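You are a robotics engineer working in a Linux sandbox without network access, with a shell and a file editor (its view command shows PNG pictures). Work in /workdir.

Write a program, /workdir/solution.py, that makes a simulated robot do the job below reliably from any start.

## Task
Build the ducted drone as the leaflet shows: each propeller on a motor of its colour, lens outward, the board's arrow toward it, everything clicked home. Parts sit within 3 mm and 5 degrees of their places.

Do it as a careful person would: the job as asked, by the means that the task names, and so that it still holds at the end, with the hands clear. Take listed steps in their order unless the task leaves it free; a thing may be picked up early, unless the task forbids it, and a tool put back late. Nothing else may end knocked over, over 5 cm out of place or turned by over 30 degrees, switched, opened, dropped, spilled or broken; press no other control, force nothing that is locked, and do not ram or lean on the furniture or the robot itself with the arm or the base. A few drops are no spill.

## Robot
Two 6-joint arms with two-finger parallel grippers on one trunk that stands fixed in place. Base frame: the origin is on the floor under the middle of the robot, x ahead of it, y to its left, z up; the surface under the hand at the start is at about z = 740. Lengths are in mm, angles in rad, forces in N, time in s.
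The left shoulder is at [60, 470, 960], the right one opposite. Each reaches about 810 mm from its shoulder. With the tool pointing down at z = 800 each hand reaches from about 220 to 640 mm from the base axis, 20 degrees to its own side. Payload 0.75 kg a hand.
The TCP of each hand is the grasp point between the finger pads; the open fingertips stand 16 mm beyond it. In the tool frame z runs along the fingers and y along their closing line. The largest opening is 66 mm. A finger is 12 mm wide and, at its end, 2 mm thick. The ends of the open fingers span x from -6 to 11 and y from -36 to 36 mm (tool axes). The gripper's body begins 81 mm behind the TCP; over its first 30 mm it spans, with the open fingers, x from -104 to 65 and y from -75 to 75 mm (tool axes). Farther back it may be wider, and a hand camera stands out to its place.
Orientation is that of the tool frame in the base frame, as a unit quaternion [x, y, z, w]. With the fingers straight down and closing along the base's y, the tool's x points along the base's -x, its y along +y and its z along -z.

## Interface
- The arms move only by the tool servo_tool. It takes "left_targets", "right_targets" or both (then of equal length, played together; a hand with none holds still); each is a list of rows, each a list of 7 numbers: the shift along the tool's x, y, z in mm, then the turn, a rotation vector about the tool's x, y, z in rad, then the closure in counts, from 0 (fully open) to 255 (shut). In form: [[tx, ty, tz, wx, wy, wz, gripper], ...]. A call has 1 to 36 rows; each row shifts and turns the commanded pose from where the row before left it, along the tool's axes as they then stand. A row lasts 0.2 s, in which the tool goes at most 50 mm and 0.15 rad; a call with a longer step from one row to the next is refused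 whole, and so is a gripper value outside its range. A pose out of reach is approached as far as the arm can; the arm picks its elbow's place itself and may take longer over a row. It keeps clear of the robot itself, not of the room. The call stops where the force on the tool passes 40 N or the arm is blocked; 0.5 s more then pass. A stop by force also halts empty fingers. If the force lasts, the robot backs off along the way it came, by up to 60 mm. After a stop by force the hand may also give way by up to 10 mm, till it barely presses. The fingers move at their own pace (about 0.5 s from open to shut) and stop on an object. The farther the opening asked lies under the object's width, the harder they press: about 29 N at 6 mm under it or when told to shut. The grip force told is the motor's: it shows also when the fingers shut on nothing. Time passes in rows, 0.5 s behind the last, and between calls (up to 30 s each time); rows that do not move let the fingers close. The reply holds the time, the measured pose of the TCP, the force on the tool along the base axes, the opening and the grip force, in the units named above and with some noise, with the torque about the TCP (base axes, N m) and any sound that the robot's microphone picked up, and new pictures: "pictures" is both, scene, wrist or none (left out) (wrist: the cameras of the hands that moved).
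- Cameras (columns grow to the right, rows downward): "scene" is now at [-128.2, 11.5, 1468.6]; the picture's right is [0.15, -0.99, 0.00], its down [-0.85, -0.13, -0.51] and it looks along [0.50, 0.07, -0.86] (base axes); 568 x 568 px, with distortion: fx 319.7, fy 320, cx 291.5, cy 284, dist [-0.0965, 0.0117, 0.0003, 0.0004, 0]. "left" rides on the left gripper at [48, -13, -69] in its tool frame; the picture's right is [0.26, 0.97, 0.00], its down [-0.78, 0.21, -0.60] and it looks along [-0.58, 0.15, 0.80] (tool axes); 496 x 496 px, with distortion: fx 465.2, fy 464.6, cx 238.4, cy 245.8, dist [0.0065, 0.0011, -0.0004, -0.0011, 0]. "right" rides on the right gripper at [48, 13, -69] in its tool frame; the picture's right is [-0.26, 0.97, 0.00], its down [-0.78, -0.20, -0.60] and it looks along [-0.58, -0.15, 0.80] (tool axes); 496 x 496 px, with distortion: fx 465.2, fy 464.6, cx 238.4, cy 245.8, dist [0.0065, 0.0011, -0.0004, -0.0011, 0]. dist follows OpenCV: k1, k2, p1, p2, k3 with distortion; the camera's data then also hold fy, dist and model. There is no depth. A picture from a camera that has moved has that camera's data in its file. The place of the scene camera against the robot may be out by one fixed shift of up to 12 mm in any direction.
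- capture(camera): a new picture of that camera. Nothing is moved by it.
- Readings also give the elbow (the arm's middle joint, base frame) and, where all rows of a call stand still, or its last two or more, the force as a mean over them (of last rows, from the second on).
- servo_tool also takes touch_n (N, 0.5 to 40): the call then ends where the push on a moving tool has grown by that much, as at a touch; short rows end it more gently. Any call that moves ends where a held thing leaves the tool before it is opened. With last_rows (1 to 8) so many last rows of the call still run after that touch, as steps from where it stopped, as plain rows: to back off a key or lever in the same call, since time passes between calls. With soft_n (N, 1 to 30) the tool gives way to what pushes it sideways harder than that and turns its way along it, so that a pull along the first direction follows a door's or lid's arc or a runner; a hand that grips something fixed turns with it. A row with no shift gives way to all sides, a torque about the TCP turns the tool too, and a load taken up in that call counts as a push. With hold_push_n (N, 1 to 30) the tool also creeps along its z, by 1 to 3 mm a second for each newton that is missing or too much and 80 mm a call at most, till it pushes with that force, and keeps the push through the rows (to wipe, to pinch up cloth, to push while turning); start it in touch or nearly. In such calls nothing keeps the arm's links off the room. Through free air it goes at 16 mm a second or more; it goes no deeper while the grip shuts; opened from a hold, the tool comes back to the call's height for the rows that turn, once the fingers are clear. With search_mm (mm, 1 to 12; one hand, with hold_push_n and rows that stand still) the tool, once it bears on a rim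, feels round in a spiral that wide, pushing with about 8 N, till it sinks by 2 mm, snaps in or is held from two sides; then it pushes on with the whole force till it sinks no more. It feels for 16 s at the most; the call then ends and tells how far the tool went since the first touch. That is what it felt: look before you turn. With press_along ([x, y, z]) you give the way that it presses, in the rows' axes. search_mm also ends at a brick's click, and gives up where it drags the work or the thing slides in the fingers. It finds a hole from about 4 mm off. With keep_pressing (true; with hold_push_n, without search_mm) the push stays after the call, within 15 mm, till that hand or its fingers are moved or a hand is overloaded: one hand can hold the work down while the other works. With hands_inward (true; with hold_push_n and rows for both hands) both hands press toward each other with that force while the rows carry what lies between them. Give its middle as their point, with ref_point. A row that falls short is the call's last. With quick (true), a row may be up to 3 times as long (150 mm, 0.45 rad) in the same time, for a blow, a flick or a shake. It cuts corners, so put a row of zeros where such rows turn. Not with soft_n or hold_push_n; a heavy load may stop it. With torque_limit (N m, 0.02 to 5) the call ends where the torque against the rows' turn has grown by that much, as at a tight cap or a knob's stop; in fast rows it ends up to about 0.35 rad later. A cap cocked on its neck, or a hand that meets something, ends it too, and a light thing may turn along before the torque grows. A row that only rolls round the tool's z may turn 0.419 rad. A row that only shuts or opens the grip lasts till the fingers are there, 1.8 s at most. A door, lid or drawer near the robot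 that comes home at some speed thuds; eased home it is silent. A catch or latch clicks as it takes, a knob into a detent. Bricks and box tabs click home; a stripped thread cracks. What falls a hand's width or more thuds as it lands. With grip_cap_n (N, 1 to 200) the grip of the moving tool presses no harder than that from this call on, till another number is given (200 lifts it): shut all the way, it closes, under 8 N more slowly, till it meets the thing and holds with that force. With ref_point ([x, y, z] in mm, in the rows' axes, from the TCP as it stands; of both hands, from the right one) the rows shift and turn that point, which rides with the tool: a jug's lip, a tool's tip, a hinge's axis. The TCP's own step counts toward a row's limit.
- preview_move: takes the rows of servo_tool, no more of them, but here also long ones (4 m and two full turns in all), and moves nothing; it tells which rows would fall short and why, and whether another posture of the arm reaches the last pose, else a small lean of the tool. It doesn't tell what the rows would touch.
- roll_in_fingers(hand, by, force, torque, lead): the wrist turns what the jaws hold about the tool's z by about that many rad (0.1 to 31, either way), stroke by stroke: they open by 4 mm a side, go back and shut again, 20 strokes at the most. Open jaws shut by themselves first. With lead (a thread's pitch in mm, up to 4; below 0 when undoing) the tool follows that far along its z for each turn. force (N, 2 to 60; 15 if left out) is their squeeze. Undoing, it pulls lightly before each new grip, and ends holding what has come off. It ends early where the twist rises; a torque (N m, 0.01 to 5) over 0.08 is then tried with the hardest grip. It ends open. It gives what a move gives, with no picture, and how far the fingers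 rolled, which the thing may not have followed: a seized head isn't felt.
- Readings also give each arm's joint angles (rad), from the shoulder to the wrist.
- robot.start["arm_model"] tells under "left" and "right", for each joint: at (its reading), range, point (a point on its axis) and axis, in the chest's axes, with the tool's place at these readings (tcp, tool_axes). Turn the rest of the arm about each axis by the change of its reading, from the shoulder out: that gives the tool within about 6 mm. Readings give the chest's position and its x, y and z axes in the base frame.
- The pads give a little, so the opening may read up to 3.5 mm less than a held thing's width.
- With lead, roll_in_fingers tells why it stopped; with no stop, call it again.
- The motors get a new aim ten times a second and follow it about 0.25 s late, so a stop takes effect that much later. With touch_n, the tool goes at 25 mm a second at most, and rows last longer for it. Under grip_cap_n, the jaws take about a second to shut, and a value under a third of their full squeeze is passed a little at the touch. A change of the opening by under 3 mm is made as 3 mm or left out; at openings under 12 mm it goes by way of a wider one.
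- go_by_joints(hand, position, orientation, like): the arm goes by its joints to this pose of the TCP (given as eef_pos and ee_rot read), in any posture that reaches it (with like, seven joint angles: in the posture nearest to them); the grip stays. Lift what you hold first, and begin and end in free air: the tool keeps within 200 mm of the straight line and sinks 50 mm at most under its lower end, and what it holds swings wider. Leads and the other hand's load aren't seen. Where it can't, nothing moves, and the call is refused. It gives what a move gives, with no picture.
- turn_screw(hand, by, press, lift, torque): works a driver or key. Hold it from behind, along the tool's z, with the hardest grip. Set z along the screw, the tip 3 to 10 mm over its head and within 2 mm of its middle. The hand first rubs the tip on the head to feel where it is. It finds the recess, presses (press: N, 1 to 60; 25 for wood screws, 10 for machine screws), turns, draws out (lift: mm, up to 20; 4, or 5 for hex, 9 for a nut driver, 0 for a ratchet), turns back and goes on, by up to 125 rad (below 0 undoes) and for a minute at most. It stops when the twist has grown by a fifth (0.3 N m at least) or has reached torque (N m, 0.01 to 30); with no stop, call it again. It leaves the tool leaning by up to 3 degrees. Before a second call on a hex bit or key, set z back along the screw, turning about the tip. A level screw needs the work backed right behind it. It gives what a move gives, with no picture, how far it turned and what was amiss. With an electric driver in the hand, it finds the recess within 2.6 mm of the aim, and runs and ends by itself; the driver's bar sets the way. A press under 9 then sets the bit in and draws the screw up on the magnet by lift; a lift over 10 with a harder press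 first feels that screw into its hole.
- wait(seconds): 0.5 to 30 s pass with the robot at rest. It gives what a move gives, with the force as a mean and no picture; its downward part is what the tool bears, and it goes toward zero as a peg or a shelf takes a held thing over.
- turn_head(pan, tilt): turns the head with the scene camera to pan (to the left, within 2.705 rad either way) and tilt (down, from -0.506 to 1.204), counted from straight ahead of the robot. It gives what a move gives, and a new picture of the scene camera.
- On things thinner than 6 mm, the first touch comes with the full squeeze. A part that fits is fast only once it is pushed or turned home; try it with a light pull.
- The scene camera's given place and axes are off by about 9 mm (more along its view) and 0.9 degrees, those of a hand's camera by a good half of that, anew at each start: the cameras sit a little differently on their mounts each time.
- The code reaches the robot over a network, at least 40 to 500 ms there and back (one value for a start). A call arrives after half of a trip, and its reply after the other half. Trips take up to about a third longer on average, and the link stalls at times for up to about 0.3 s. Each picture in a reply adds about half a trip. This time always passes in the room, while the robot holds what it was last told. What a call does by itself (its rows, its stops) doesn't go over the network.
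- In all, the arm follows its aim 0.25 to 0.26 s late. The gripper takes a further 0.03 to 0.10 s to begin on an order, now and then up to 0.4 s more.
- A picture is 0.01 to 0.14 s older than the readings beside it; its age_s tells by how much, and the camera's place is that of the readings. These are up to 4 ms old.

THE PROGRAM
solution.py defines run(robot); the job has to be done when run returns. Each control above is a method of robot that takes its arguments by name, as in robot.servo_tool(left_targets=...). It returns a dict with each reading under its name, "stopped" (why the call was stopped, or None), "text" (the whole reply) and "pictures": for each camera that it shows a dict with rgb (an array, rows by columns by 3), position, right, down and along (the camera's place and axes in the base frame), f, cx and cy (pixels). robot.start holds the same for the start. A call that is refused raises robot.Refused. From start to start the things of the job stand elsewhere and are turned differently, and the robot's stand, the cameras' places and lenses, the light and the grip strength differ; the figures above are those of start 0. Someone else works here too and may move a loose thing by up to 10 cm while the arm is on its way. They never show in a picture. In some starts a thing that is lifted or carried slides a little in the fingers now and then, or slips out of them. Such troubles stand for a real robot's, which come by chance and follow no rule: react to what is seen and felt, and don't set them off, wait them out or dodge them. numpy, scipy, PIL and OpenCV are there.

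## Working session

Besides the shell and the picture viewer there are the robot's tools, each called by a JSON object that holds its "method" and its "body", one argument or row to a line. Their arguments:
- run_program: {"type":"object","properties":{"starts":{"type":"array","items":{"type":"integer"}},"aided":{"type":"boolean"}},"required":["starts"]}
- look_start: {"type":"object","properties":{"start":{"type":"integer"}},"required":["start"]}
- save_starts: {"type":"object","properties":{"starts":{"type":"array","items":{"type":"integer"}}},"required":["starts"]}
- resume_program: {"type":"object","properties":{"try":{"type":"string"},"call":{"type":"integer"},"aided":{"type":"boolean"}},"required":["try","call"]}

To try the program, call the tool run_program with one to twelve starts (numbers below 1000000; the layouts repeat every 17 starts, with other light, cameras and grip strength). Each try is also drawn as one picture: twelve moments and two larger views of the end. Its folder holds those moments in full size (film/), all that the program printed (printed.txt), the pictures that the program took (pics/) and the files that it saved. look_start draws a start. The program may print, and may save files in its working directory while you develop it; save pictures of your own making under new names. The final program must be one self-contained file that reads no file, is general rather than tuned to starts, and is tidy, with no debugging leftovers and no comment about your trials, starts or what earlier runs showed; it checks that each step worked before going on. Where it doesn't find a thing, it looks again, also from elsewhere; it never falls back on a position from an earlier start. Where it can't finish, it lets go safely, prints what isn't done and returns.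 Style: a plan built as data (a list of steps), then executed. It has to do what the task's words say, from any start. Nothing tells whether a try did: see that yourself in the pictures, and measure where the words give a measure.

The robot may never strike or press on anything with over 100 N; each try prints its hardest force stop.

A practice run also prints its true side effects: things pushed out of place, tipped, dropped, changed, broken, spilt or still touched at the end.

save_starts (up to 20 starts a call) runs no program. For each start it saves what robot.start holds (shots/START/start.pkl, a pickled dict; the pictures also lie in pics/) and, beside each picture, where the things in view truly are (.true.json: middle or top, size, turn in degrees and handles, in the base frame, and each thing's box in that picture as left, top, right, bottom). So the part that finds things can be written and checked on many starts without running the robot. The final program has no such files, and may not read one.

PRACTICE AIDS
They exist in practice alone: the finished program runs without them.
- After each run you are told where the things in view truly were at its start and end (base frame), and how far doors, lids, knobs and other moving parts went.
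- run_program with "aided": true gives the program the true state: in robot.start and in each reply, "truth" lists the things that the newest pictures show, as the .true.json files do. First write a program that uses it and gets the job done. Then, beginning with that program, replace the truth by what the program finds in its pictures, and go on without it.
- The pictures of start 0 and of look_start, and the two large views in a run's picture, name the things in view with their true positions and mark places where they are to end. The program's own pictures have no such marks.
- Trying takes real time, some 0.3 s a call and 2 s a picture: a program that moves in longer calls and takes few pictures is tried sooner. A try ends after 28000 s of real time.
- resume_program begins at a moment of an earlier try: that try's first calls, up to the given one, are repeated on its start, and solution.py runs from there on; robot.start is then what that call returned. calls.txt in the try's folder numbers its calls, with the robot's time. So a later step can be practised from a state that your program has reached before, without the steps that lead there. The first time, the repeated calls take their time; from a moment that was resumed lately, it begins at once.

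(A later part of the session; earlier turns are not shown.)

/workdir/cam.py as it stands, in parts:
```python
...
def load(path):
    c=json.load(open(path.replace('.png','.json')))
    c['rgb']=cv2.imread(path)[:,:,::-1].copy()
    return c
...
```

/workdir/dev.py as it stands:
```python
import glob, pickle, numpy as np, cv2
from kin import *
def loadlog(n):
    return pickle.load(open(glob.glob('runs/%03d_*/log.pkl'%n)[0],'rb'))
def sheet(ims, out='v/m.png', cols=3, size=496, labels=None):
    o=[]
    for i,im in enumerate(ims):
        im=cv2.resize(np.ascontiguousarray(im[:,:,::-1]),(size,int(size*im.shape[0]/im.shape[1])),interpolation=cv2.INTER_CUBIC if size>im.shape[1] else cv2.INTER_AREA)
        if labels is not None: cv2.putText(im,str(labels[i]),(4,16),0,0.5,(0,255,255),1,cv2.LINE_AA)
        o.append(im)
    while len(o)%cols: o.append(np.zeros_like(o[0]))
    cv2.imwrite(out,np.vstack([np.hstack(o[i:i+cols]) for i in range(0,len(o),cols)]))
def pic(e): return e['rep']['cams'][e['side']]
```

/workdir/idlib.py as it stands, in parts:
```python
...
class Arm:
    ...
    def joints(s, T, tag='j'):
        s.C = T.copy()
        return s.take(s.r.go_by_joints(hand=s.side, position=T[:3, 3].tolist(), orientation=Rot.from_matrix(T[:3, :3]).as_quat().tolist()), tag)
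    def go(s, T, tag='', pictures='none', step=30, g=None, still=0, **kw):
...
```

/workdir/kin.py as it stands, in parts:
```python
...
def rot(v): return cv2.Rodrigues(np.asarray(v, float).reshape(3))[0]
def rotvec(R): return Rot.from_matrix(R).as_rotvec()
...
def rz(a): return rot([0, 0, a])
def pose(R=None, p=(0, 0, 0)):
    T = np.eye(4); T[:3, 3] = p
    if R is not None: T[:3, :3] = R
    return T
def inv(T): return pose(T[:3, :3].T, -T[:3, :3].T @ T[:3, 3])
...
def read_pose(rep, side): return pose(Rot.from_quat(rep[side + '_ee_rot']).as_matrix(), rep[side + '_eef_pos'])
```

View /workdir/v/m.png

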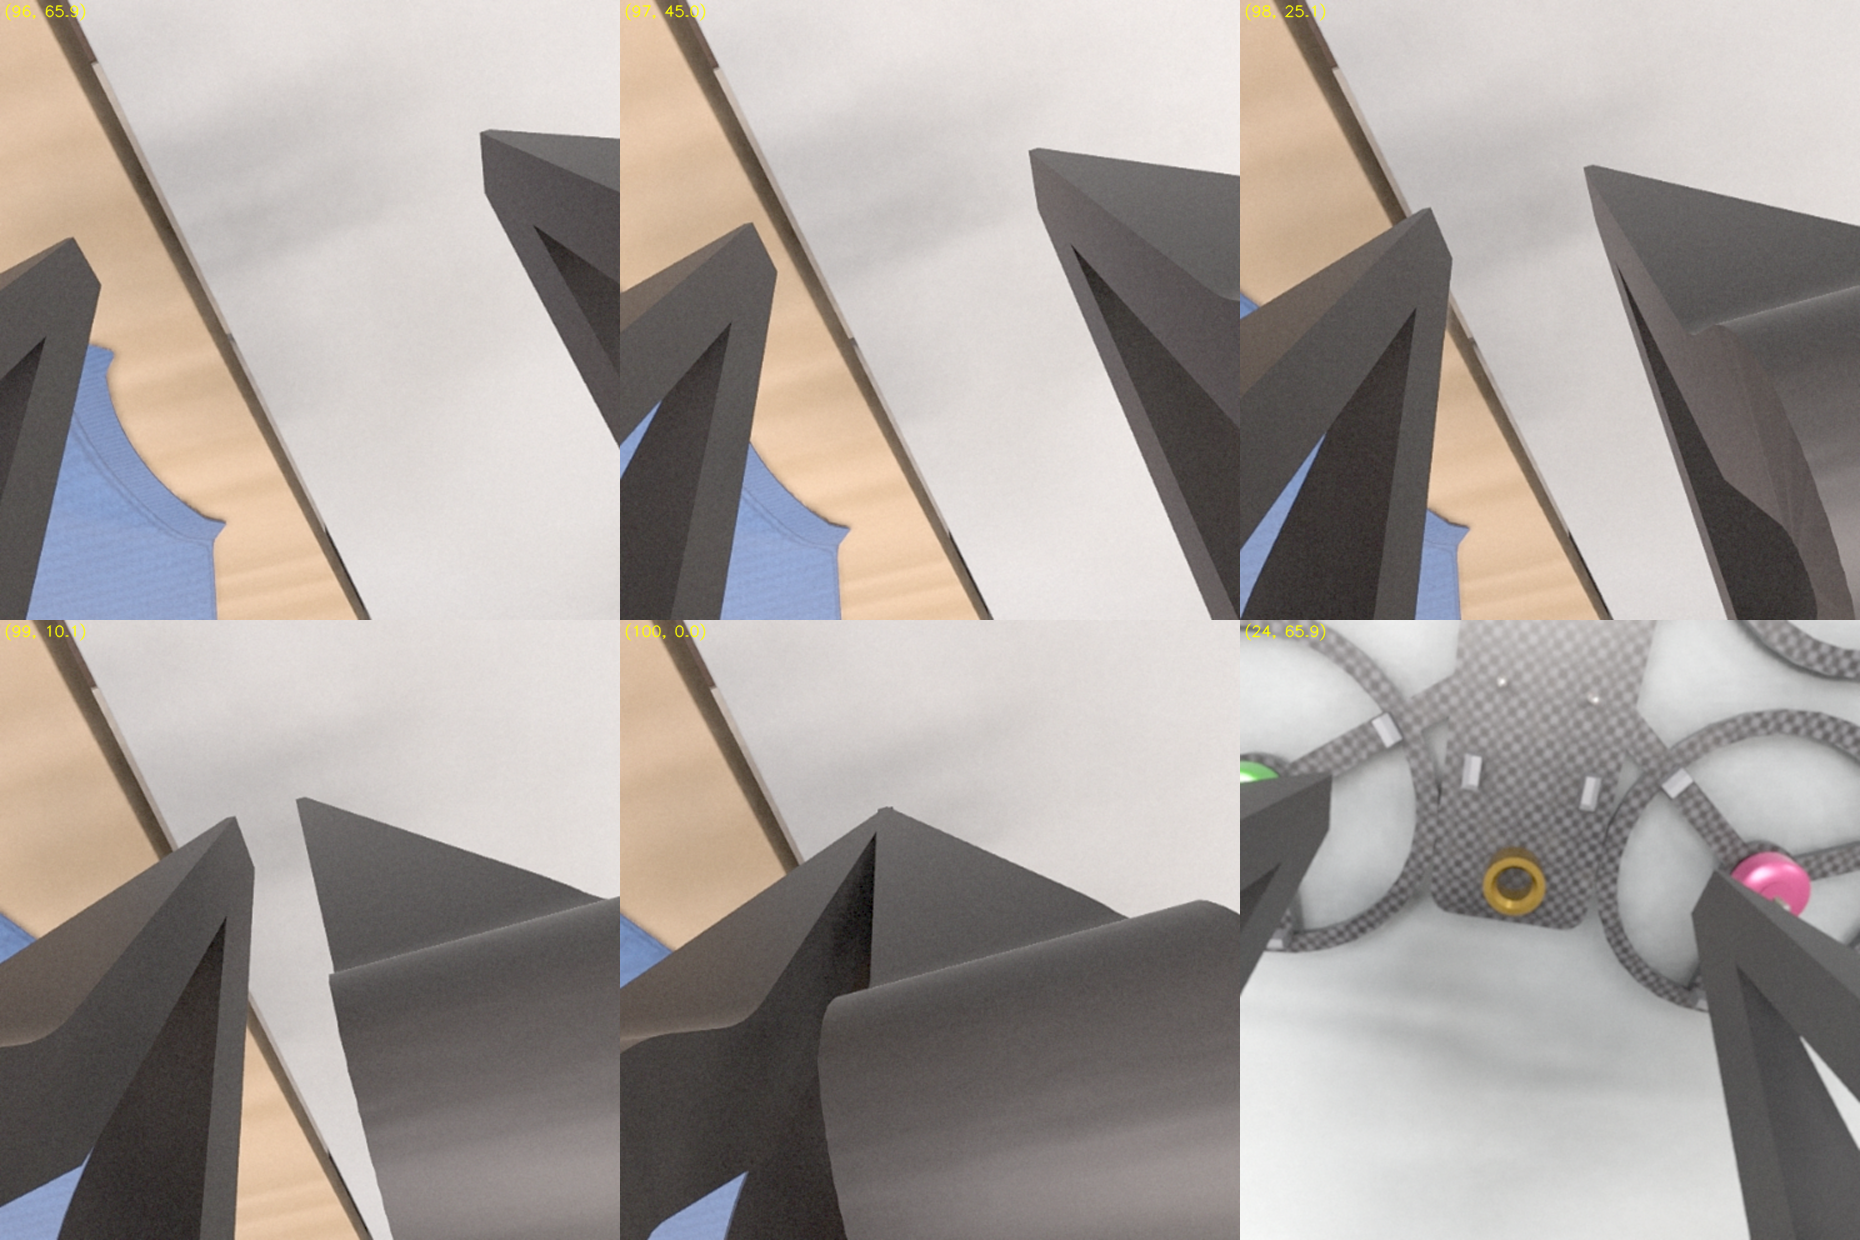

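```bash
cd /workdir; cat > vis.py <<'EOF'
from kin import *
from scipy.ndimage import gaussian_filter1d

# ---------------------------------------------------------------- shapes
(ANY, LIGHT, DARK, CARBON, FINGER, GREY, WHITE, PINK, GREEN, YELLOW, GOLD, BLUE, RED, PURPLE) = range(14)
HUES = {PINK: (337, 15), GREEN: (112, 30), YELLOW: (45, 14), GOLD: (37, 16), BLUE: (203, 18), RED: (3, 14), PURPLE: (272, 24)}
BRIGHTNESS = {LIGHT: 3, WHITE: 3, CARBON: 1, DARK: 1, FINGER: 0}


class Mesh:
    """Quads with a material each, and the edges between them."""

    def __init__(self, points, quads, material, edges, sides):
        self.points, self.quads, self.material, self.edges, self.sides = points, quads, material, edges, sides
        corners = points[quads]
        normals = np.cross(corners[:, 2] - corners[:, 0], corners[:, 3] - corners[:, 1])
        self.normals = normals / (np.linalg.norm(normals, axis=1, keepdims=True) + 1e-12)
        self.heights = (self.normals * corners[:, 0]).sum(1)

    def moved(self, T):
        return Mesh(apply(T, self.points), self.quads, self.material, self.edges, self.sides)

    def at(self, x=0.0, y=0.0, z=0.0, turn=0.0):
        return self.moved(pose(rz(np.radians(turn)), (x, y, z)))


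def apply(T, points):
    return np.asarray(points, float) @ T[:3, :3].T + T[:3, 3]


def loft(loops, materials):
    """A skin over closed loops that run anticlockwise, from the underside to the top."""
    loops = np.array(loops, float)
    bands, n = len(loops) - 1, loops.shape[1]
    b, i = np.divmod(np.arange(bands * n), n)
    here, on = b * n + i, b * n + (i + 1) % n
    edges = np.r_[np.c_[here, on], np.c_[here, here + n]]
    sides = np.r_[np.c_[here, (here - n) % (bands * n)], np.c_[here, b * n + (i - 1) % n]]
    return Mesh(loops.reshape(-1, 3), np.c_[here, on, on + n, here + n],
                np.repeat(np.broadcast_to(materials, bands), n), edges, sides)


def join(meshes):
    p = np.cumsum([0] + [len(m.points) for m in meshes])
    q = np.cumsum([0] + [len(m.quads) for m in meshes])
    return Mesh(np.vstack([m.points for m in meshes]), np.vstack([m.quads + a for m, a in zip(meshes, p)]),
                np.hstack([m.material for m in meshes]), np.vstack([m.edges + a for m, a in zip(meshes, p)]),
                np.vstack([m.sides + a for m, a in zip(meshes, q)]))


def lathe(profile, materials, n=24):
    """A turned body from (radius, height) pairs."""
    a = np.arange(n) * 2 * np.pi / n
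    swell = 1 + (np.pi / n) ** 2 / 3
    return loft([np.c_[swell * r * np.cos(a), swell * r * np.sin(a), np.full(n, z)] for r, z in profile], materials)


def block(hx, hy, radius, profile, materials):
    """A body with a rounded oblong section from (inset, height) pairs; an inset of None closes it."""
    per = 4 if radius else 1
    a = np.radians(np.repeat([0, 90, 180, 270], per) + np.tile(np.linspace(0, 90, per), 4))
    sx, sy = np.repeat([1, -1, -1, 1], per), np.repeat([1, 1, -1, -1], per)
    loops = []
    for inset, z in profile:
        if inset is None:
            loops.append(np.tile([0, 0, z], (len(a), 1)))
        else:
            r = max(radius - inset, 0.01) if radius else 0
            loops.append(np.c_[sx * (hx - inset - r) + r * np.cos(a), sy * (hy - inset - r) + r * np.sin(a), np.full(len(a), z)])
    return loft(loops, materials)


def box(hx, hy, z0, z1, material, radius=0.0):
    return block(hx, hy, radius, [(None, z0), (0, z0), (0, z1), (None, z1)], material)


def rounded_box(hx, hy, z0, z1, r, material):
    return block(hx, hy, r, [(None, z0), (r, z0), (0.29 * r, z0 + 0.29 * r), (0, z0 + r), (0, z1 - r),
                             (0.29 * r, z1 - 0.29 * r), (r, z1), (None, z1)], material)


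def cylinder(r, z0, z1, material, n=24):
    return lathe([(0, z0), (r, z0), (r, z1), (0, z1)], material, n)


# ---------------------------------------------------------------- pictures
class Picture:
    """An undistorted picture with its colour maps; pose is the camera's as given."""

    def __init__(self, data, white=None):
        self.K = np.array([[data['f'], 0, data['cx']], [0, data.get('fy', data['f']), data['cy']], [0, 0, 1.0]])
        rgb = cv2.undistort(np.ascontiguousarray(data['rgb']), self.K, np.array(data.get('dist', np.zeros(5)), float))
        self.size = np.array(rgb.shape[1::-1])
        u, _, v = np.linalg.svd(np.array([data['right'], data['down'], data['along']]).T)
        self.pose = pose(u @ v, data['position'])
        rgb = rgb.astype(np.float32)
        self.white = self.cast(rgb) if white is None else white
        self.rgb = cv2.GaussianBlur(rgb / self.white.astype(np.float32), (0, 0), 0.7)
        hsv = cv2.cvtColor(self.rgb / 255, cv2.COLOR_RGB2HSV)
        self.hue, self.value = hsv[..., 0], hsv[..., 2] * 255
        self.vivid = hsv[..., 1] * self.value / (self.value + 12)
        self.maps = {}

    @staticmethod
    def cast(rgb):
        small = cv2.resize(rgb, (62, 62), interpolation=cv2.INTER_AREA).reshape(-1, 3)
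        top = small.max(1)
        grey = small[(np.ptp(small, axis=1) < 0.2 * top) & (top > 50) & (top < 245)]
        if len(grey) < 50:
            return np.ones(3)
        return np.median(grey / grey.mean(1, keepdims=True), axis=0)

    def likeness(self, material):
        """How much each pixel looks like a coloured material (0 to 1), or its brightness for None."""
        if material not in self.maps:
            if material is None:
                self.maps[None] = np.log(self.rgb.mean(2) + 15)
            else:
                hue, spread = HUES[material]
                off = np.abs((self.hue - hue + 180) % 360 - 180)
                self.maps[material] = np.clip((self.vivid - 0.13) / 0.3, 0, 1) * np.clip(2 - off / spread * 1.3, 0, 1)
        return self.maps[material]

    def project(self, points):
        return points[..., :2] / points[..., 2:] * self.K[[0, 1], [0, 1]] + self.K[:2, 2]

    def rays(self, pixels):
        flat = (np.asarray(pixels, float) - self.K[:2, 2]) / self.K[[0, 1], [0, 1]]
        return np.concatenate([flat, np.ones(flat.shape[:-1] + (1,))], -1)


def sample(image, pixels):
    shape = pixels.shape[:-1]
    xy = pixels.reshape(shape[0], -1, 2).astype(np.float32)
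    out = cv2.remap(image, xy[..., 0], xy[..., 1], cv2.INTER_LINEAR, borderMode=cv2.BORDER_REPLICATE)
    return out.reshape(shape + image.shape[2:])


class View:
    """Meshes placed before a camera: tells what lies behind a pixel and which outlines can be seen."""

    def __init__(self, picture, items, ground=ANY):
        self.picture, self.ground = picture, ground
        self.meshes = [mesh.moved(T) for mesh, T in items]
        corners, planes, material, owner = [], [], [], []
        for k, m in enumerate(self.meshes):
            shown = (m.heights < -1e-6) & (m.points[m.quads][..., 2].min(1) > 3)
            corners.append(picture.project(m.points[m.quads[shown]]))
            planes.append(m.normals[shown] / m.heights[shown, None])
            material.append(m.material[shown])
            owner.append(np.full(shown.sum(), k))
        corners = np.vstack(corners)
        inside = (corners.max(1) > 0).all(1) & (corners.min(1) < picture.size).all(1)
        self.corners, self.planes = corners[inside], np.vstack(planes)[inside]
        self.material, self.owner = np.hstack(material)[inside], np.hstack(owner)[inside]

    def behind(self, pixels):
        """Material, depth and item number at each pixel."""
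        low, high = self.corners.min(1).astype(np.float32), self.corners.max(1).astype(np.float32)
        x, y = pixels[:, :1].astype(np.float32), pixels[:, 1:].astype(np.float32)
        p, f = np.nonzero((x >= low[:, 0]) & (x <= high[:, 0]) & (y >= low[:, 1]) & (y <= high[:, 1]))
        a = self.corners[f] - pixels[p, None]
        b = np.roll(a, -1, axis=1)
        hit = (a[..., 0] * b[..., 1] - a[..., 1] * b[..., 0] <= 1e-9).all(1)
        p, f = p[hit], f[hit]
        z = 1 / (self.planes[f] * self.picture.rays(pixels[p])).sum(1)
        order = np.argsort(-z)
        material, depth, owner = np.full(len(pixels), self.ground), np.full(len(pixels), np.inf), np.full(len(pixels), -1)
        material[p[order]], depth[p[order]], owner[p[order]] = self.material[f[order]], z[order], self.owner[f[order]]
        return material, depth, owner

    def outline(self, k, spacing=5.0, width=1.5):
        """Points along the visible borders of item k: place, normal in the picture and the materials on both sides."""
        m, pic = self.meshes[k], self.picture
        front = (m.heights < 0)[m.sides]
        mats = m.material[m.sides]
        ids = np.nonzero((front[:, 0] != front[:, 1]) | (front.all(1) & (mats[:, 0] != mats[:, 1])))[0]
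        ids = ids[m.points[m.edges[ids]][..., 2].min(1) > 3]
        ends = m.points[m.edges[ids]]
        flat = pic.project(ends)
        along = flat[:, 1] - flat[:, 0]
        length = np.linalg.norm(along, axis=1)
        total = np.r_[0, np.cumsum(np.minimum(length, 1500))]
        marks = np.arange(spacing / 2, total[-1], spacing)
        e = np.searchsorted(total, marks) - 1
        t = (marks - total[e]) / (total[e + 1] - total[e])
        t = t * ends[e, 0, 2] / (t * ends[e, 0, 2] + (1 - t) * ends[e, 1, 2])
        points = ends[e, 0] + t[:, None] * (ends[e, 1] - ends[e, 0])
        pixels = pic.project(points)
        keep = ((pixels > 5) & (pixels < pic.size - 6)).all(1)
        e, t, points, pixels = e[keep], t[keep], points[keep], pixels[keep]
        normals = np.c_[-along[e, 1], along[e, 0]] / length[e, None]
        found = [v.reshape(4, -1) for v in self.behind(np.vstack([pixels + s * normals for s in (-2 * width, -0.3, 0.3, 2 * width)]))]
        material, depth, owner = found
        slack = 0.012 * points[:, 2]
        seen = (depth[1:3].max(0) > points[:, 2] - slack) & (owner[1:3] == k).any(0)
        seen &= (material[0] == material[1]) & (material[2] == material[3]) & (material[1] != material[2])
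        return dict(points=points[seen], pixels=pixels[seen], normals=normals[seen], inner=material[1][seen],
                    outer=material[2][seen], edge=ids[e][seen], t=t[seen])


def pick(outline, keep):
    return {k: v[keep] for k, v in outline.items()}


def contrast_kinds(outline):
    """For each outline point, the map in which it shows (-1: none) and the sign of the step along its normal."""
    kind, sign = np.full(len(outline['inner']), -1), np.zeros(len(outline['inner']))
    for a, b in set(zip(outline['inner'], outline['outer'])):
        here = (outline['inner'] == a) & (outline['outer'] == b)
        if a in HUES or b in HUES:
            if {a, b} != {YELLOW, GOLD}:
                kind[here], sign[here] = (a, -1) if a in HUES else (b, 1)
        elif FINGER in (a, b) and ANY in (a, b):
            kind[here], sign[here] = 0, (1 if a == FINGER else -1)
        elif a in BRIGHTNESS and b in BRIGHTNESS and abs(BRIGHTNESS[a] - BRIGHTNESS[b]) >= 2:
            kind[here], sign[here] = 0, np.sign(BRIGHTNESS[b] - BRIGHTNESS[a])
    return kind, sign


def usable(outline):
    kind, sign = contrast_kinds(outline)
    return pick(dict(outline, kind=kind, sign=sign), kind >= 0)


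def steps(picture, outline, pixels):
    """The signed map of each outline point, read at its row of pixels."""
    out = np.zeros(pixels.shape[:-1], np.float32)
    for kind in set(outline['kind']):
        here = outline['kind'] == kind
        values = sample(picture.likeness(kind or None), pixels[here])
        out[here] = values * outline['sign'][here].reshape((-1,) + (1,) * (values.ndim - 1))
    return out


def find_edges(picture, outline, reach):
    """Distance along each normal to the picture's edge, and how clear that edge is."""
    span = np.arange(-reach - 4, reach + 4.01, 0.5)
    pixels = outline['pixels'][:, None] + span[:, None] * outline['normals'][:, None]
    values = steps(picture, outline, pixels)
    rise = np.minimum(values[:, 12:-4] - values[:, 4:-12], values[:, 14:-2] - values[:, 2:-14])
    at = span[8:-8]
    soft = np.where(rise > 0.5, 0.5 + 0.3 * (rise - 0.5), rise)
    peak = np.ones_like(rise, bool)
    peak[:, 1:] &= rise[:, 1:] >= rise[:, :-1]
    peak[:, :-1] &= rise[:, :-1] >= rise[:, 1:]
    best = np.argmax(peak * soft * np.exp(-0.5 * (at / (0.9 * reach)) ** 2), axis=1)
    rows = np.arange(len(best))
    offset, clear = at[best], rise[rows, best]
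    near = np.arange(-3, 3.01, 0.5)
    for _ in range(2):
        colours = sample(picture.rgb, outline['pixels'][:, None] + (offset[:, None] + near)[..., None] * outline['normals'][:, None])
        first, last = colours[:, :2].mean(1), colours[:, -2:].mean(1)
        change = last - first
        change -= 0.7 * change.mean(1, keepdims=True) * (outline['kind'] > 0)[:, None]
        share = ((colours - first[:, None]) * change[:, None]).sum(2) / (((last - first) * change).sum(1)[:, None] + 1e-3)
        slope = np.clip(np.diff(share, axis=1), 0, None) ** 2
        offset = offset + (slope * (near[1:] - 0.25)).sum(1) / (slope.sum(1) + 1e-9)
    return offset, clear


def edge_slopes(picture, outline, about):
    """How far each outline point moves along its normal (px) for a small turn round a point and a shift."""
    p, n = outline['points'], outline['normals'] * picture.K[[0, 1], [0, 1]]
    g = np.c_[n, -(n * p[:, :2]).sum(1) / p[:, 2]] / p[:, 2:]
    return np.c_[np.cross(p - about, g), g]


def nudge(step, about):
    R = rot(step[:3])
    return pose(R, about - R @ about + step[3:])


def draw(picture, outline, offset=None, scale=2, img=None):
    if img is None:
        img = cv2.resize(np.clip(255 * (picture.rgb / 255) ** 0.75, 0, 255).astype(np.uint8), None, fx=scale, fy=scale, interpolation=cv2.INTER_CUBIC)
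    for i, p in enumerate(outline['pixels']):
        a = tuple(np.round(((p + 0.5) * scale - 0.5) * 16).astype(int))
        if offset is not None and np.isfinite(offset[i]):
            b = tuple(np.round(((p + offset[i] * outline['normals'][i] + 0.5) * scale - 0.5) * 16).astype(int))
            cv2.line(img, a, b, (255, 255, 0), 1, cv2.LINE_AA, 4)
        cv2.circle(img, a, 14, (0, 255, 255), -1, cv2.LINE_AA, 4)
    return img
EOF
cat > t1.py <<'EOF'
from dev import *; from vis import *
L=loadlog(5)['log']
# top-down rectified mosaic of one chassis view to read rough sizes
def blobs(P,m,th=0.5,amin=30):
    n,lab,st,c=cv2.connectedComponentsWithStats((P.likeness(m)>th).astype(np.uint8)); return [(c[i].round(1),st[i,4]) for i in range(1,n) if st[i,4]>amin]
for i in (2,11):
    P=Picture(pic(L[i])); print(P.white)
    for m in (PINK,GREEN,YELLOW):
        for c,a in blobs(P,m):
            r=P.pose[:3,:3]@P.rays(c); z=756 if m!=YELLOW else 748; print(m,c,a,(P.pose[:3,3]+r*(z-P.pose[2,3])/r[2]))
EOF
python3 t1.py
```

```text
[1. 1. 1.]
7 [138.2 187.3] 686 [396.64  43.63 756.  ]
7 [365.8 192.1] 708 [479.02 176.55 756.  ]
7 [226.2 454.6] 89 [719.6  -81.73 756.  ]
7 [276.5 482. ] 110 [803.04 -61.63 756.  ]
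8 [297.3  80.7] 909 [386.83 169.1  756.  ]
8 [218.5 272.1] 487 [488.6  51.2 756. ]
8 [269.4 445.1] 88 [727.05 -30.82 756.  ]
8 [231.4 491.4] 100 [ 795.31 -120.13  756.  ]
9 [202.8 123.3] 1373 [383.09 104.39 748.  ]
9 [ 50.3 222.4] 219 [390.29 -34.66 748.  ]
9 [293.3 241.7] 383 [497.4  112.71 748.  ]
9 [246.9 446. ] 110 [728.11 -59.69 748.  ]
[1. 1. 1.]
7 [389.7  92.8] 1846 [478.55 170.38 756.  ]
7 [150.1 283. ] 898 [396.91  39.71 756.  ]
7 [ 93.2 422.3] 1004 [ 376.65 -102.47  756.  ]
7 [ 22.9 478.4] 575 [ 326.73 -198.27  756.  ]
8 [171.7  50.1] 1595 [387.25 163.56 756.  ]
8 [308.7 305.6] 848 [487.21  46.89 756.  ]
8 [ 25.7 410.1] 1024 [ 329.43 -100.59  756.  ]
8 [ 81.8 482.5] 373 [ 374.13 -191.5   756.  ]
9 [138.9 178.8] 1760 [381.39  98.05 748.  ]
9 [356.8 216.7] 731 [493.24 105.6  748.  ]
9 [121.7 359.6] 235 [388.28 -38.53 748.  ]
9 [163.9 482.9] 654 [ 441.43 -189.07  748.  ]
```

```bash
cd /workdir; cat >> vis.py <<'EOF'


def twist(T, about):
    """The small turn round a point and the shift that make up T."""
    return np.r_[rotvec(T[:3, :3]), apply(T, about) - about]


def best_shift(picture, outline, reach, grid=3):
    """The shift in the picture that lays an outline best on its edges, and the score there."""
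    if len(outline['pixels']) < 5:
        return np.zeros(2), 0.0
    outline = pick(outline, np.linspace(0, len(outline['pixels']) - 1, min(160, len(outline['pixels']))).astype(int))
    span = np.arange(-reach, reach + 0.1, grid)
    shifts = np.stack(np.meshgrid(span, span), -1).reshape(-1, 2)
    pixels, across = outline['pixels'][:, None] + shifts, 3.5 * outline['normals'][:, None]
    rise = np.clip(steps(picture, outline, pixels + across) - steps(picture, outline, pixels - across), -0.2, 0.6)
    score = (rise * np.where(outline['kind'] > 0, 1.0, 0.5)[:, None]).mean(0) / 0.6
    best = np.argmax(score * (1 - 0.1 * (shifts ** 2).sum(1) / reach ** 2))
    return shifts[best], float(score[best])


def fit(picture, items, k, spread, about, reaches=(14, 8, 5, 3), ground=ANY, start=None):
    """Fit item k to the picture. spread is the covariance of its expected pose (turn round about, shift)."""
    items = list(items)
    mesh, expected = items[k]
    T, trust = expected if start is None else start, np.linalg.inv(spread)
    result = dict(T=T, share=0.0, count=0, info=np.zeros((6, 6)))
    for reach in reaches:
        items[k] = (mesh, T)
        outline = usable(View(picture, items, ground).outline(k, 7 if reach > 6 else 4.5))
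        if len(outline['kind']) < 8:
            return result
        offset, clear = find_edges(picture, outline, reach)
        slopes, gone = edge_slopes(picture, outline, about), twist(T @ inv(expected), about)
        base = np.clip((clear - 0.1) / 0.25, 0, 1) * 0.5
        step = np.zeros(6)
        for scale in np.geomspace(reach, max(0.8, reach / 5), 6):
            weight = base / (1 + ((offset - slopes @ step) / scale) ** 2) ** 2 / max(1, scale / 2) ** 2
            info = slopes.T @ (weight[:, None] * slopes)
            step = np.linalg.solve(info + trust, slopes.T @ (weight * offset) - trust @ gone)
        T = nudge(step, about) @ T
        good = (base > 0.1) & (np.abs(offset - slopes @ step) < 1.5)
        result = dict(T=T, share=float(good.mean()), count=int(good.sum()), info=info, outline=outline, offset=np.where(base > 0.1, offset, np.nan), weight=weight)
    return result


def spread_of(turn_deg, shift_mm):
    return np.diag(np.r_[np.broadcast_to(np.radians(turn_deg), 3), np.broadcast_to(shift_mm, 3)] ** 2)


def shifted(picture, T, about, shift):
    """T after a turn of the view that moves the picture of a point by so many pixels."""
    a, b = about / np.linalg.norm(about), picture.rays(picture.project(about) + shift)
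    return pose(rot(np.cross(a, b / np.linalg.norm(b)))) @ T
EOF
cat > models.py <<'EOF'
from vis import *
PC = dict(mx=46.0, my=62.5, ro=44.0, ri=38.0, h=4.0, br=9.5, b0=9.0, b1=17.0, bc=1.0, sh=26.0, base=11.0, sw=4.0,
          nx=53.0, nhx=12.5, nhy=13.5, nw=2.5, nh=10.0, tx=-58.0, tro=7.0, tri=4.2, th=11.0, px0=-70.0, px1=70.0, py=19.0, pin=16.0, lug=9.0, lr=38.5)
def chassis(P=PC):
    globals().update(P)
    parts = [box((px1 - px0) / 2, py, 0, h, CARBON, 6).at((px0 + px1) / 2)]
    for sx in (1, -1):
        for sy in (1, -1):
            colour = PINK if sx * sy > 0 else GREEN
            inward = np.degrees(np.arctan2(-sy * my, -sx * mx))
            pod = [lathe([(ri, 0), (ro, 0), (ro, h), (ri, h), (ri, 0)], CARBON, 48), cylinder(base, 0, h, CARBON), cylinder(br - 1, h, b0, DARK),
                   lathe([(0, b0), (br, b0), (br, b1 - bc), (br - bc, b1), (0, b1)], colour), cylinder(1.0, b1, sh, GREY, 6)]
            for turn in (0, 120, 240):
                far = 64 if turn == 0 else ri + 1
                pod += [box(far / 2, sw, 0, h, CARBON).at(far / 2).at(turn=inward + turn), box(1.5, 3.5, h, lug, GREY).at(lr).at(turn=inward + turn)]
            parts += [join(pod).at(sx * mx, sy * my), cylinder(1.2, h, pin, GREY, 6).at(sx * 10, sy * 10)]
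    parts += [block(nhx, nhy, 0, [(nw, h), (0, h), (0, nh), (nw - 1.5, nh), (nw, nh - 1.5), (nw, h)], YELLOW).at(nx),
              lathe([(tri, h), (tro, h), (tro, th), (tri + 1, th), (tri, th - 1), (tri, h)], GOLD).at(tx)]
    return join(parts)
PF = dict(tip=16.0, x0=-6.0, x1=6.0, y0=0.0, t0=1.5, xa=-22.0, xb=20.0, yi=3.0, yo=20.0, yo2=20.0)
def finger(P=PF, side=1):
    globals().update(P)
    def loop(z, a, b, c, d, e=None): return [(b, c, z), (b, d, z), (a, d if e is None else e, z), (a, c, z)]
    loops = np.array([[(0, 10, -64)] * 4, loop(-64, -30, 38, 4, 26), loop(-46, -28, 38, 3.5, 24), loop(-34, xa, xb, yi, yo, yo2), loop(tip, x0, x1, y0, y0 + t0), [(0, 1, tip)] * 4], float)
    if side < 0: loops = loops[:, ::-1] * [1, -1, 1]
    return loft(loops, [GREY, GREY, GREY, FINGER, FINGER])
def fingers(w, P=PF): return join([finger(P, 1).at(y=w / 2), finger(P, -1).at(y=-w / 2)])
EOF
cat > t2.py <<'EOF'
from dev import *; from models import *
import time
L=loadlog(5)['log']; M=chassis(); print(len(M.quads))
W=pose(rz(np.radians(178)),(432,104,740)); out=[]; Ts={}
for i,e in enumerate(L):
    if e['tag'][0]!='chassis': continue
    t=time.time(); P=Picture(pic(e)); T0=inv(P.pose)@W; F=(fingers(66),inv(P.pose)@read_pose(e['rep'],'left'))
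    o=usable(View(P,[(M,T0),F],LIGHT).outline(0)); about=o['points'].mean(0)
    sh,sc=best_shift(P,o,60)
    r=fit(P,[(M,T0),F],0,spread_of(5,15),about,(20,14,10,8,5,3),LIGHT,shifted(P,T0,about,sh)); Ts[i]=r['T']
    print(i,sh,round(sc,2),r['share'],r['count'],round(time.time()-t,2))
    if i in(4,9,18,22,25,33): out.append(draw(P,r['outline'],r['offset']))
pickle.dump(Ts,open('chassis_T.pkl','wb'))
sheet(out,size=660)
EOF
python3 t2.py
```

```text
2348
2 [0. 6.] 0.17 0.4574944071588367 409 0.36
4 [18.  6.] 0.15 0.36663524976437323 389 0.34
5 [  0. -12.] 0.15 0.26889952153110047 281 0.32
6 [-15.  -3.] 0.15 0.38271604938271603 434 0.38
7 [ 9. -3.] 0.11 0.3533916849015317 323 0.29
8 [-30.  21.] 0.12 0.24786324786324787 261 0.25
9 [-24.  15.] 0.16 0.41621621621621624 385 0.37
10 [-6.  0.] 0.13 0.27134146341463417 267 0.27
11 [ 6. -9.] 0.14 0.3754295532646048 437 0.32
12 [ 9. 24.] 0.15 0.29353778751369114 268 0.26
13 [12. 15.] 0.12 0.33636363636363636 370 0.33
15 [18. 12.] 0.18 0.267260579064588 240 0.28
16 [21.  6.] 0.12 0.37259615384615385 465 0.41
18 [-15.  15.] 0.15 0.33402489626556015 322 0.24
20 [-21.   6.] 0.16 0.3727810650887574 315 0.38
22 [-15.  -3.] 0.18 0.4833887043189369 291 0.19
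24 [ 3. -6.] 0.13 0.3894230769230769 243 0.15
25 [0. 9.] 0.21 0.3161925601750547 289 0.19
27 [-18.  12.] 0.21 0.5084937712344281 449 0.16
29 [-6.  9.] 0.22 0.5040518638573744 311 0.12
31 [3. 3.] 0.16 0.41065482796892344 370 0.26
33 [-12.   9.] 0.15 0.42105263157894735 312 0.18Traceback (most recent call last):
  File "/workdir/t2.py", line 6, in <module>
    if e['tag'][0]!='chassis': continue
       ~~~~~~~~^^^
IndexError: string index out of range
```

View /workdir/v/m.png

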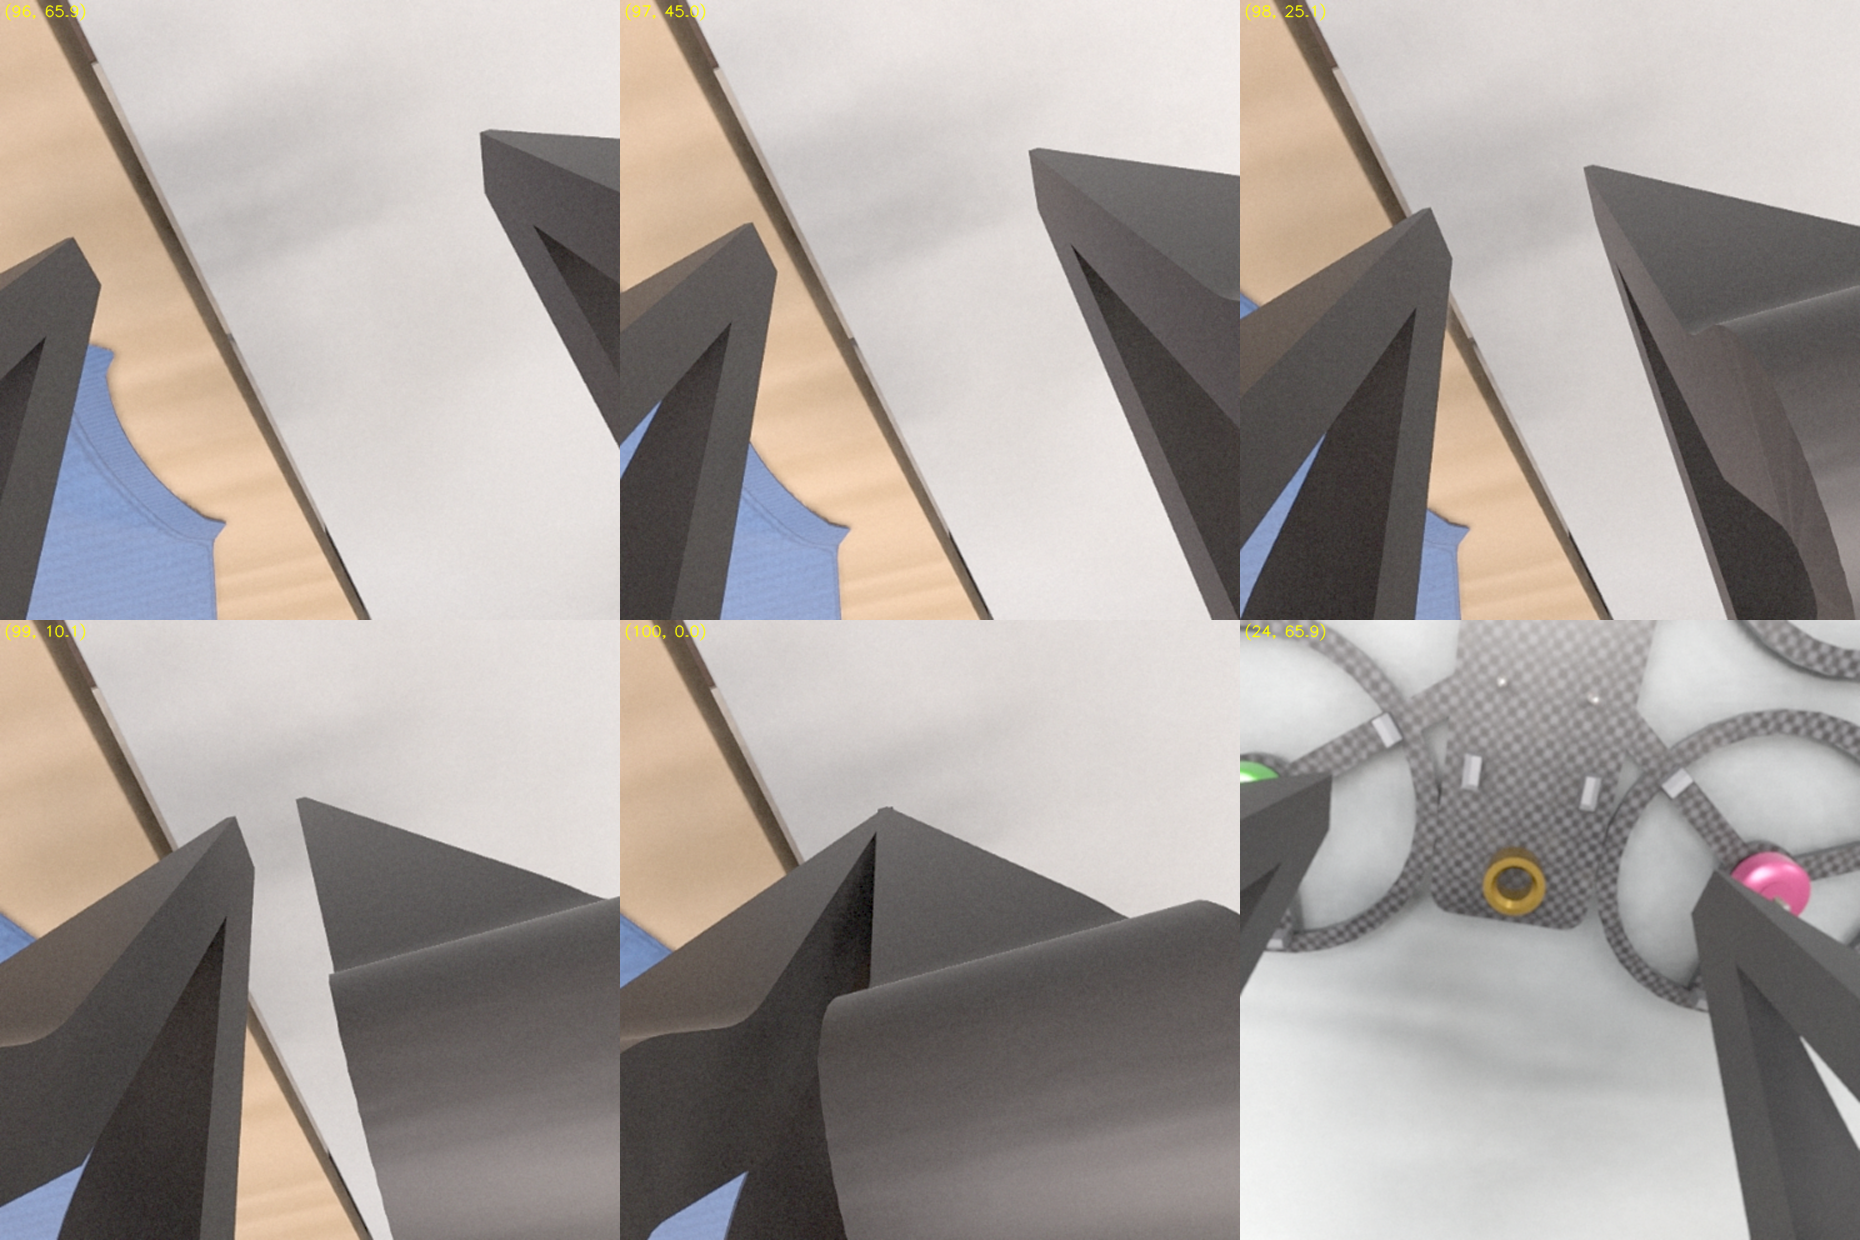

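```bash
cd /workdir; sed -i "s/if e\['tag'\]\[0\]!='chassis'/if e['tag'][:1]!=('chassis',)/" t2.py; python3 t2.py >/dev/null
cat > pfit.py <<'EOF'
from dev import *; from models import *
def paramfit(build, P0, free, views, iters=(14,10,8,6,5,4,3,3), ground=ANY, sig=2.0, spread=None, verbose=True):
    """views: dicts pic, T, others, optional arg/group (views of a group share one pose correction)"""
    P=dict(P0); n=len(free)
    for v in views: v.setdefault('T0',v['T'].copy())
    groups=sorted(set(v.get('group',i) for i,v in enumerate(views))); G={g:n+6*i for i,g in enumerate(groups)}; N=n+6*len(groups)
    for reach in iters:
        cache={}; data=[]
        for i,v in enumerate(views):
            a=v.get('arg',())
            if a not in cache:
                M=build(P,*a); cache[a]=(M,[(build(dict(P,**{f:P[f]+0.01}),*a).points-M.points)/0.01 for f in free])
            M,dV=cache[a]; pc=v['pic']
            o=usable(View(pc,[(M,v['T'])]+v.get('others',[]),v.get('ground',ground)).outline(0,4))
            if len(o['kind'])<8: continue
            off,clear=find_edges(pc,o,reach); about=v.setdefault('about',o['points'].mean(0)); S=edge_slopes(pc,o,about)
            E=M.edges[o['edge']]; t=o['t'][:,None]
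            Jp=np.array([((d[E[:,0]]*(1-t)+d[E[:,1]]*t)@v['T'][:3,:3].T*S[:,3:]).sum(1) for d in dV]).T.reshape(len(t),n)
            data.append((v,G[v.get('group',i)],np.c_[Jp,S],off,np.clip((clear-0.1)/0.25,0,1))); v['o']=o; v['off']=np.where(clear>0.12,off,np.nan)
        x=np.zeros(N); tr=np.linalg.inv(spread if spread is not None else spread_of(4,10))
        for scale in np.geomspace(reach,max(0.8,reach/5),6):
            H=np.zeros((N,N)); b=np.zeros(N); H[:n,:n]=np.eye(n)/sig**2; b[:n]=[(P0[f]-P[f])/sig**2 for f in free]; done=set()
            for v,g,J,off,w0 in data:
                idx=np.r_[0:n,g:g+6]; r=off-J@x[idx]; w=w0/(1+(r/scale)**2)**2*0.5/max(1,scale/2)**2
                H[np.ix_(idx,idx)]+=J.T@(w[:,None]*J); b[idx]+=J.T@(w*off); v['share']=((abs(r)<1.5)&(w0>0.2)).mean(); v['med']=np.median(abs(r[w0>0.2])) if (w0>0.2).any() else 9
                if g not in done: done.add(g); H[g:g+6,g:g+6]+=tr; b[g:g+6]-=tr@twist(v['T']@inv(v['T0']),v['about'])
            x=np.linalg.solve(H+1e-6*np.eye(N),b)
        for j,f in enumerate(free): P[f]+=x[j]
        for v,g,*_ in data: v['T']=nudge(x[g:g+6],v['about'])@v['T']
    sd=np.sqrt(np.diag(np.linalg.inv(H+1e-6*np.eye(N))))[:n]
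    if verbose:
        print(', '.join('%s=%.2f(%.2f)'%(f,P[f],s) for f,s in zip(free,sd))); print('share',np.array([v.get('share',0) for v in views]),'med',np.median([v.get('med',9) for v in views]))
    return P
EOF
cat > t3.py <<'EOF'
from pfit import *
L=loadlog(5)['log']; Ts=pickle.load(open('chassis_T.pkl','rb')); views=[]
for i,T in Ts.items():
    P=Picture(pic(L[i])); views.append(dict(i=i,pic=P,T=T,others=[(fingers(66),inv(P.pose)@read_pose(L[i]['rep'],'left'))]))
free='mx ro ri h br b0 b1 bc base sw nx nhx nhy nw nh tx tro tri th px0 px1 py'.split()
P=paramfit(chassis,PC,free,views,(16,14,12,10,8,6,5,4,3,3),LIGHT)
pickle.dump({v['i']:v['T'] for v in views},open('chassis_T2.pkl','wb'))
sheet([draw(v['pic'],v['o'],v['off']) for v in views if v['i'] in (4,9,18,22,25,33)],size=660)
EOF
time python3 t3.py
```

```text
mx=45.91(0.02), ro=41.65(0.02), ri=36.66(0.02), h=6.04(0.05), br=8.96(0.03), b0=9.47(0.07), b1=18.33(0.15), bc=2.16(0.17), base=10.01(0.04), sw=3.35(0.02), nx=55.76(0.03), nhx=12.80(0.02), nhy=13.78(0.02), nw=2.46(0.03), nh=11.18(0.08), tx=-54.61(0.06), tro=7.34(0.04), tri=5.09(0.08), th=14.81(0.13), px0=-68.11(0.06), px1=70.21(0.06), py=20.47(0.03)
share [0.87 0.69 0.78 0.73 0.67 0.66 0.84 0.59 0.67 0.55 0.63 0.49 0.67 0.69 0.82 0.75 0.67 0.6  0.76 0.63 0.65 0.79] med 0.4579771915649734
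real	0m15.505s
user	0m16.511s
sys	0m0.349s
```

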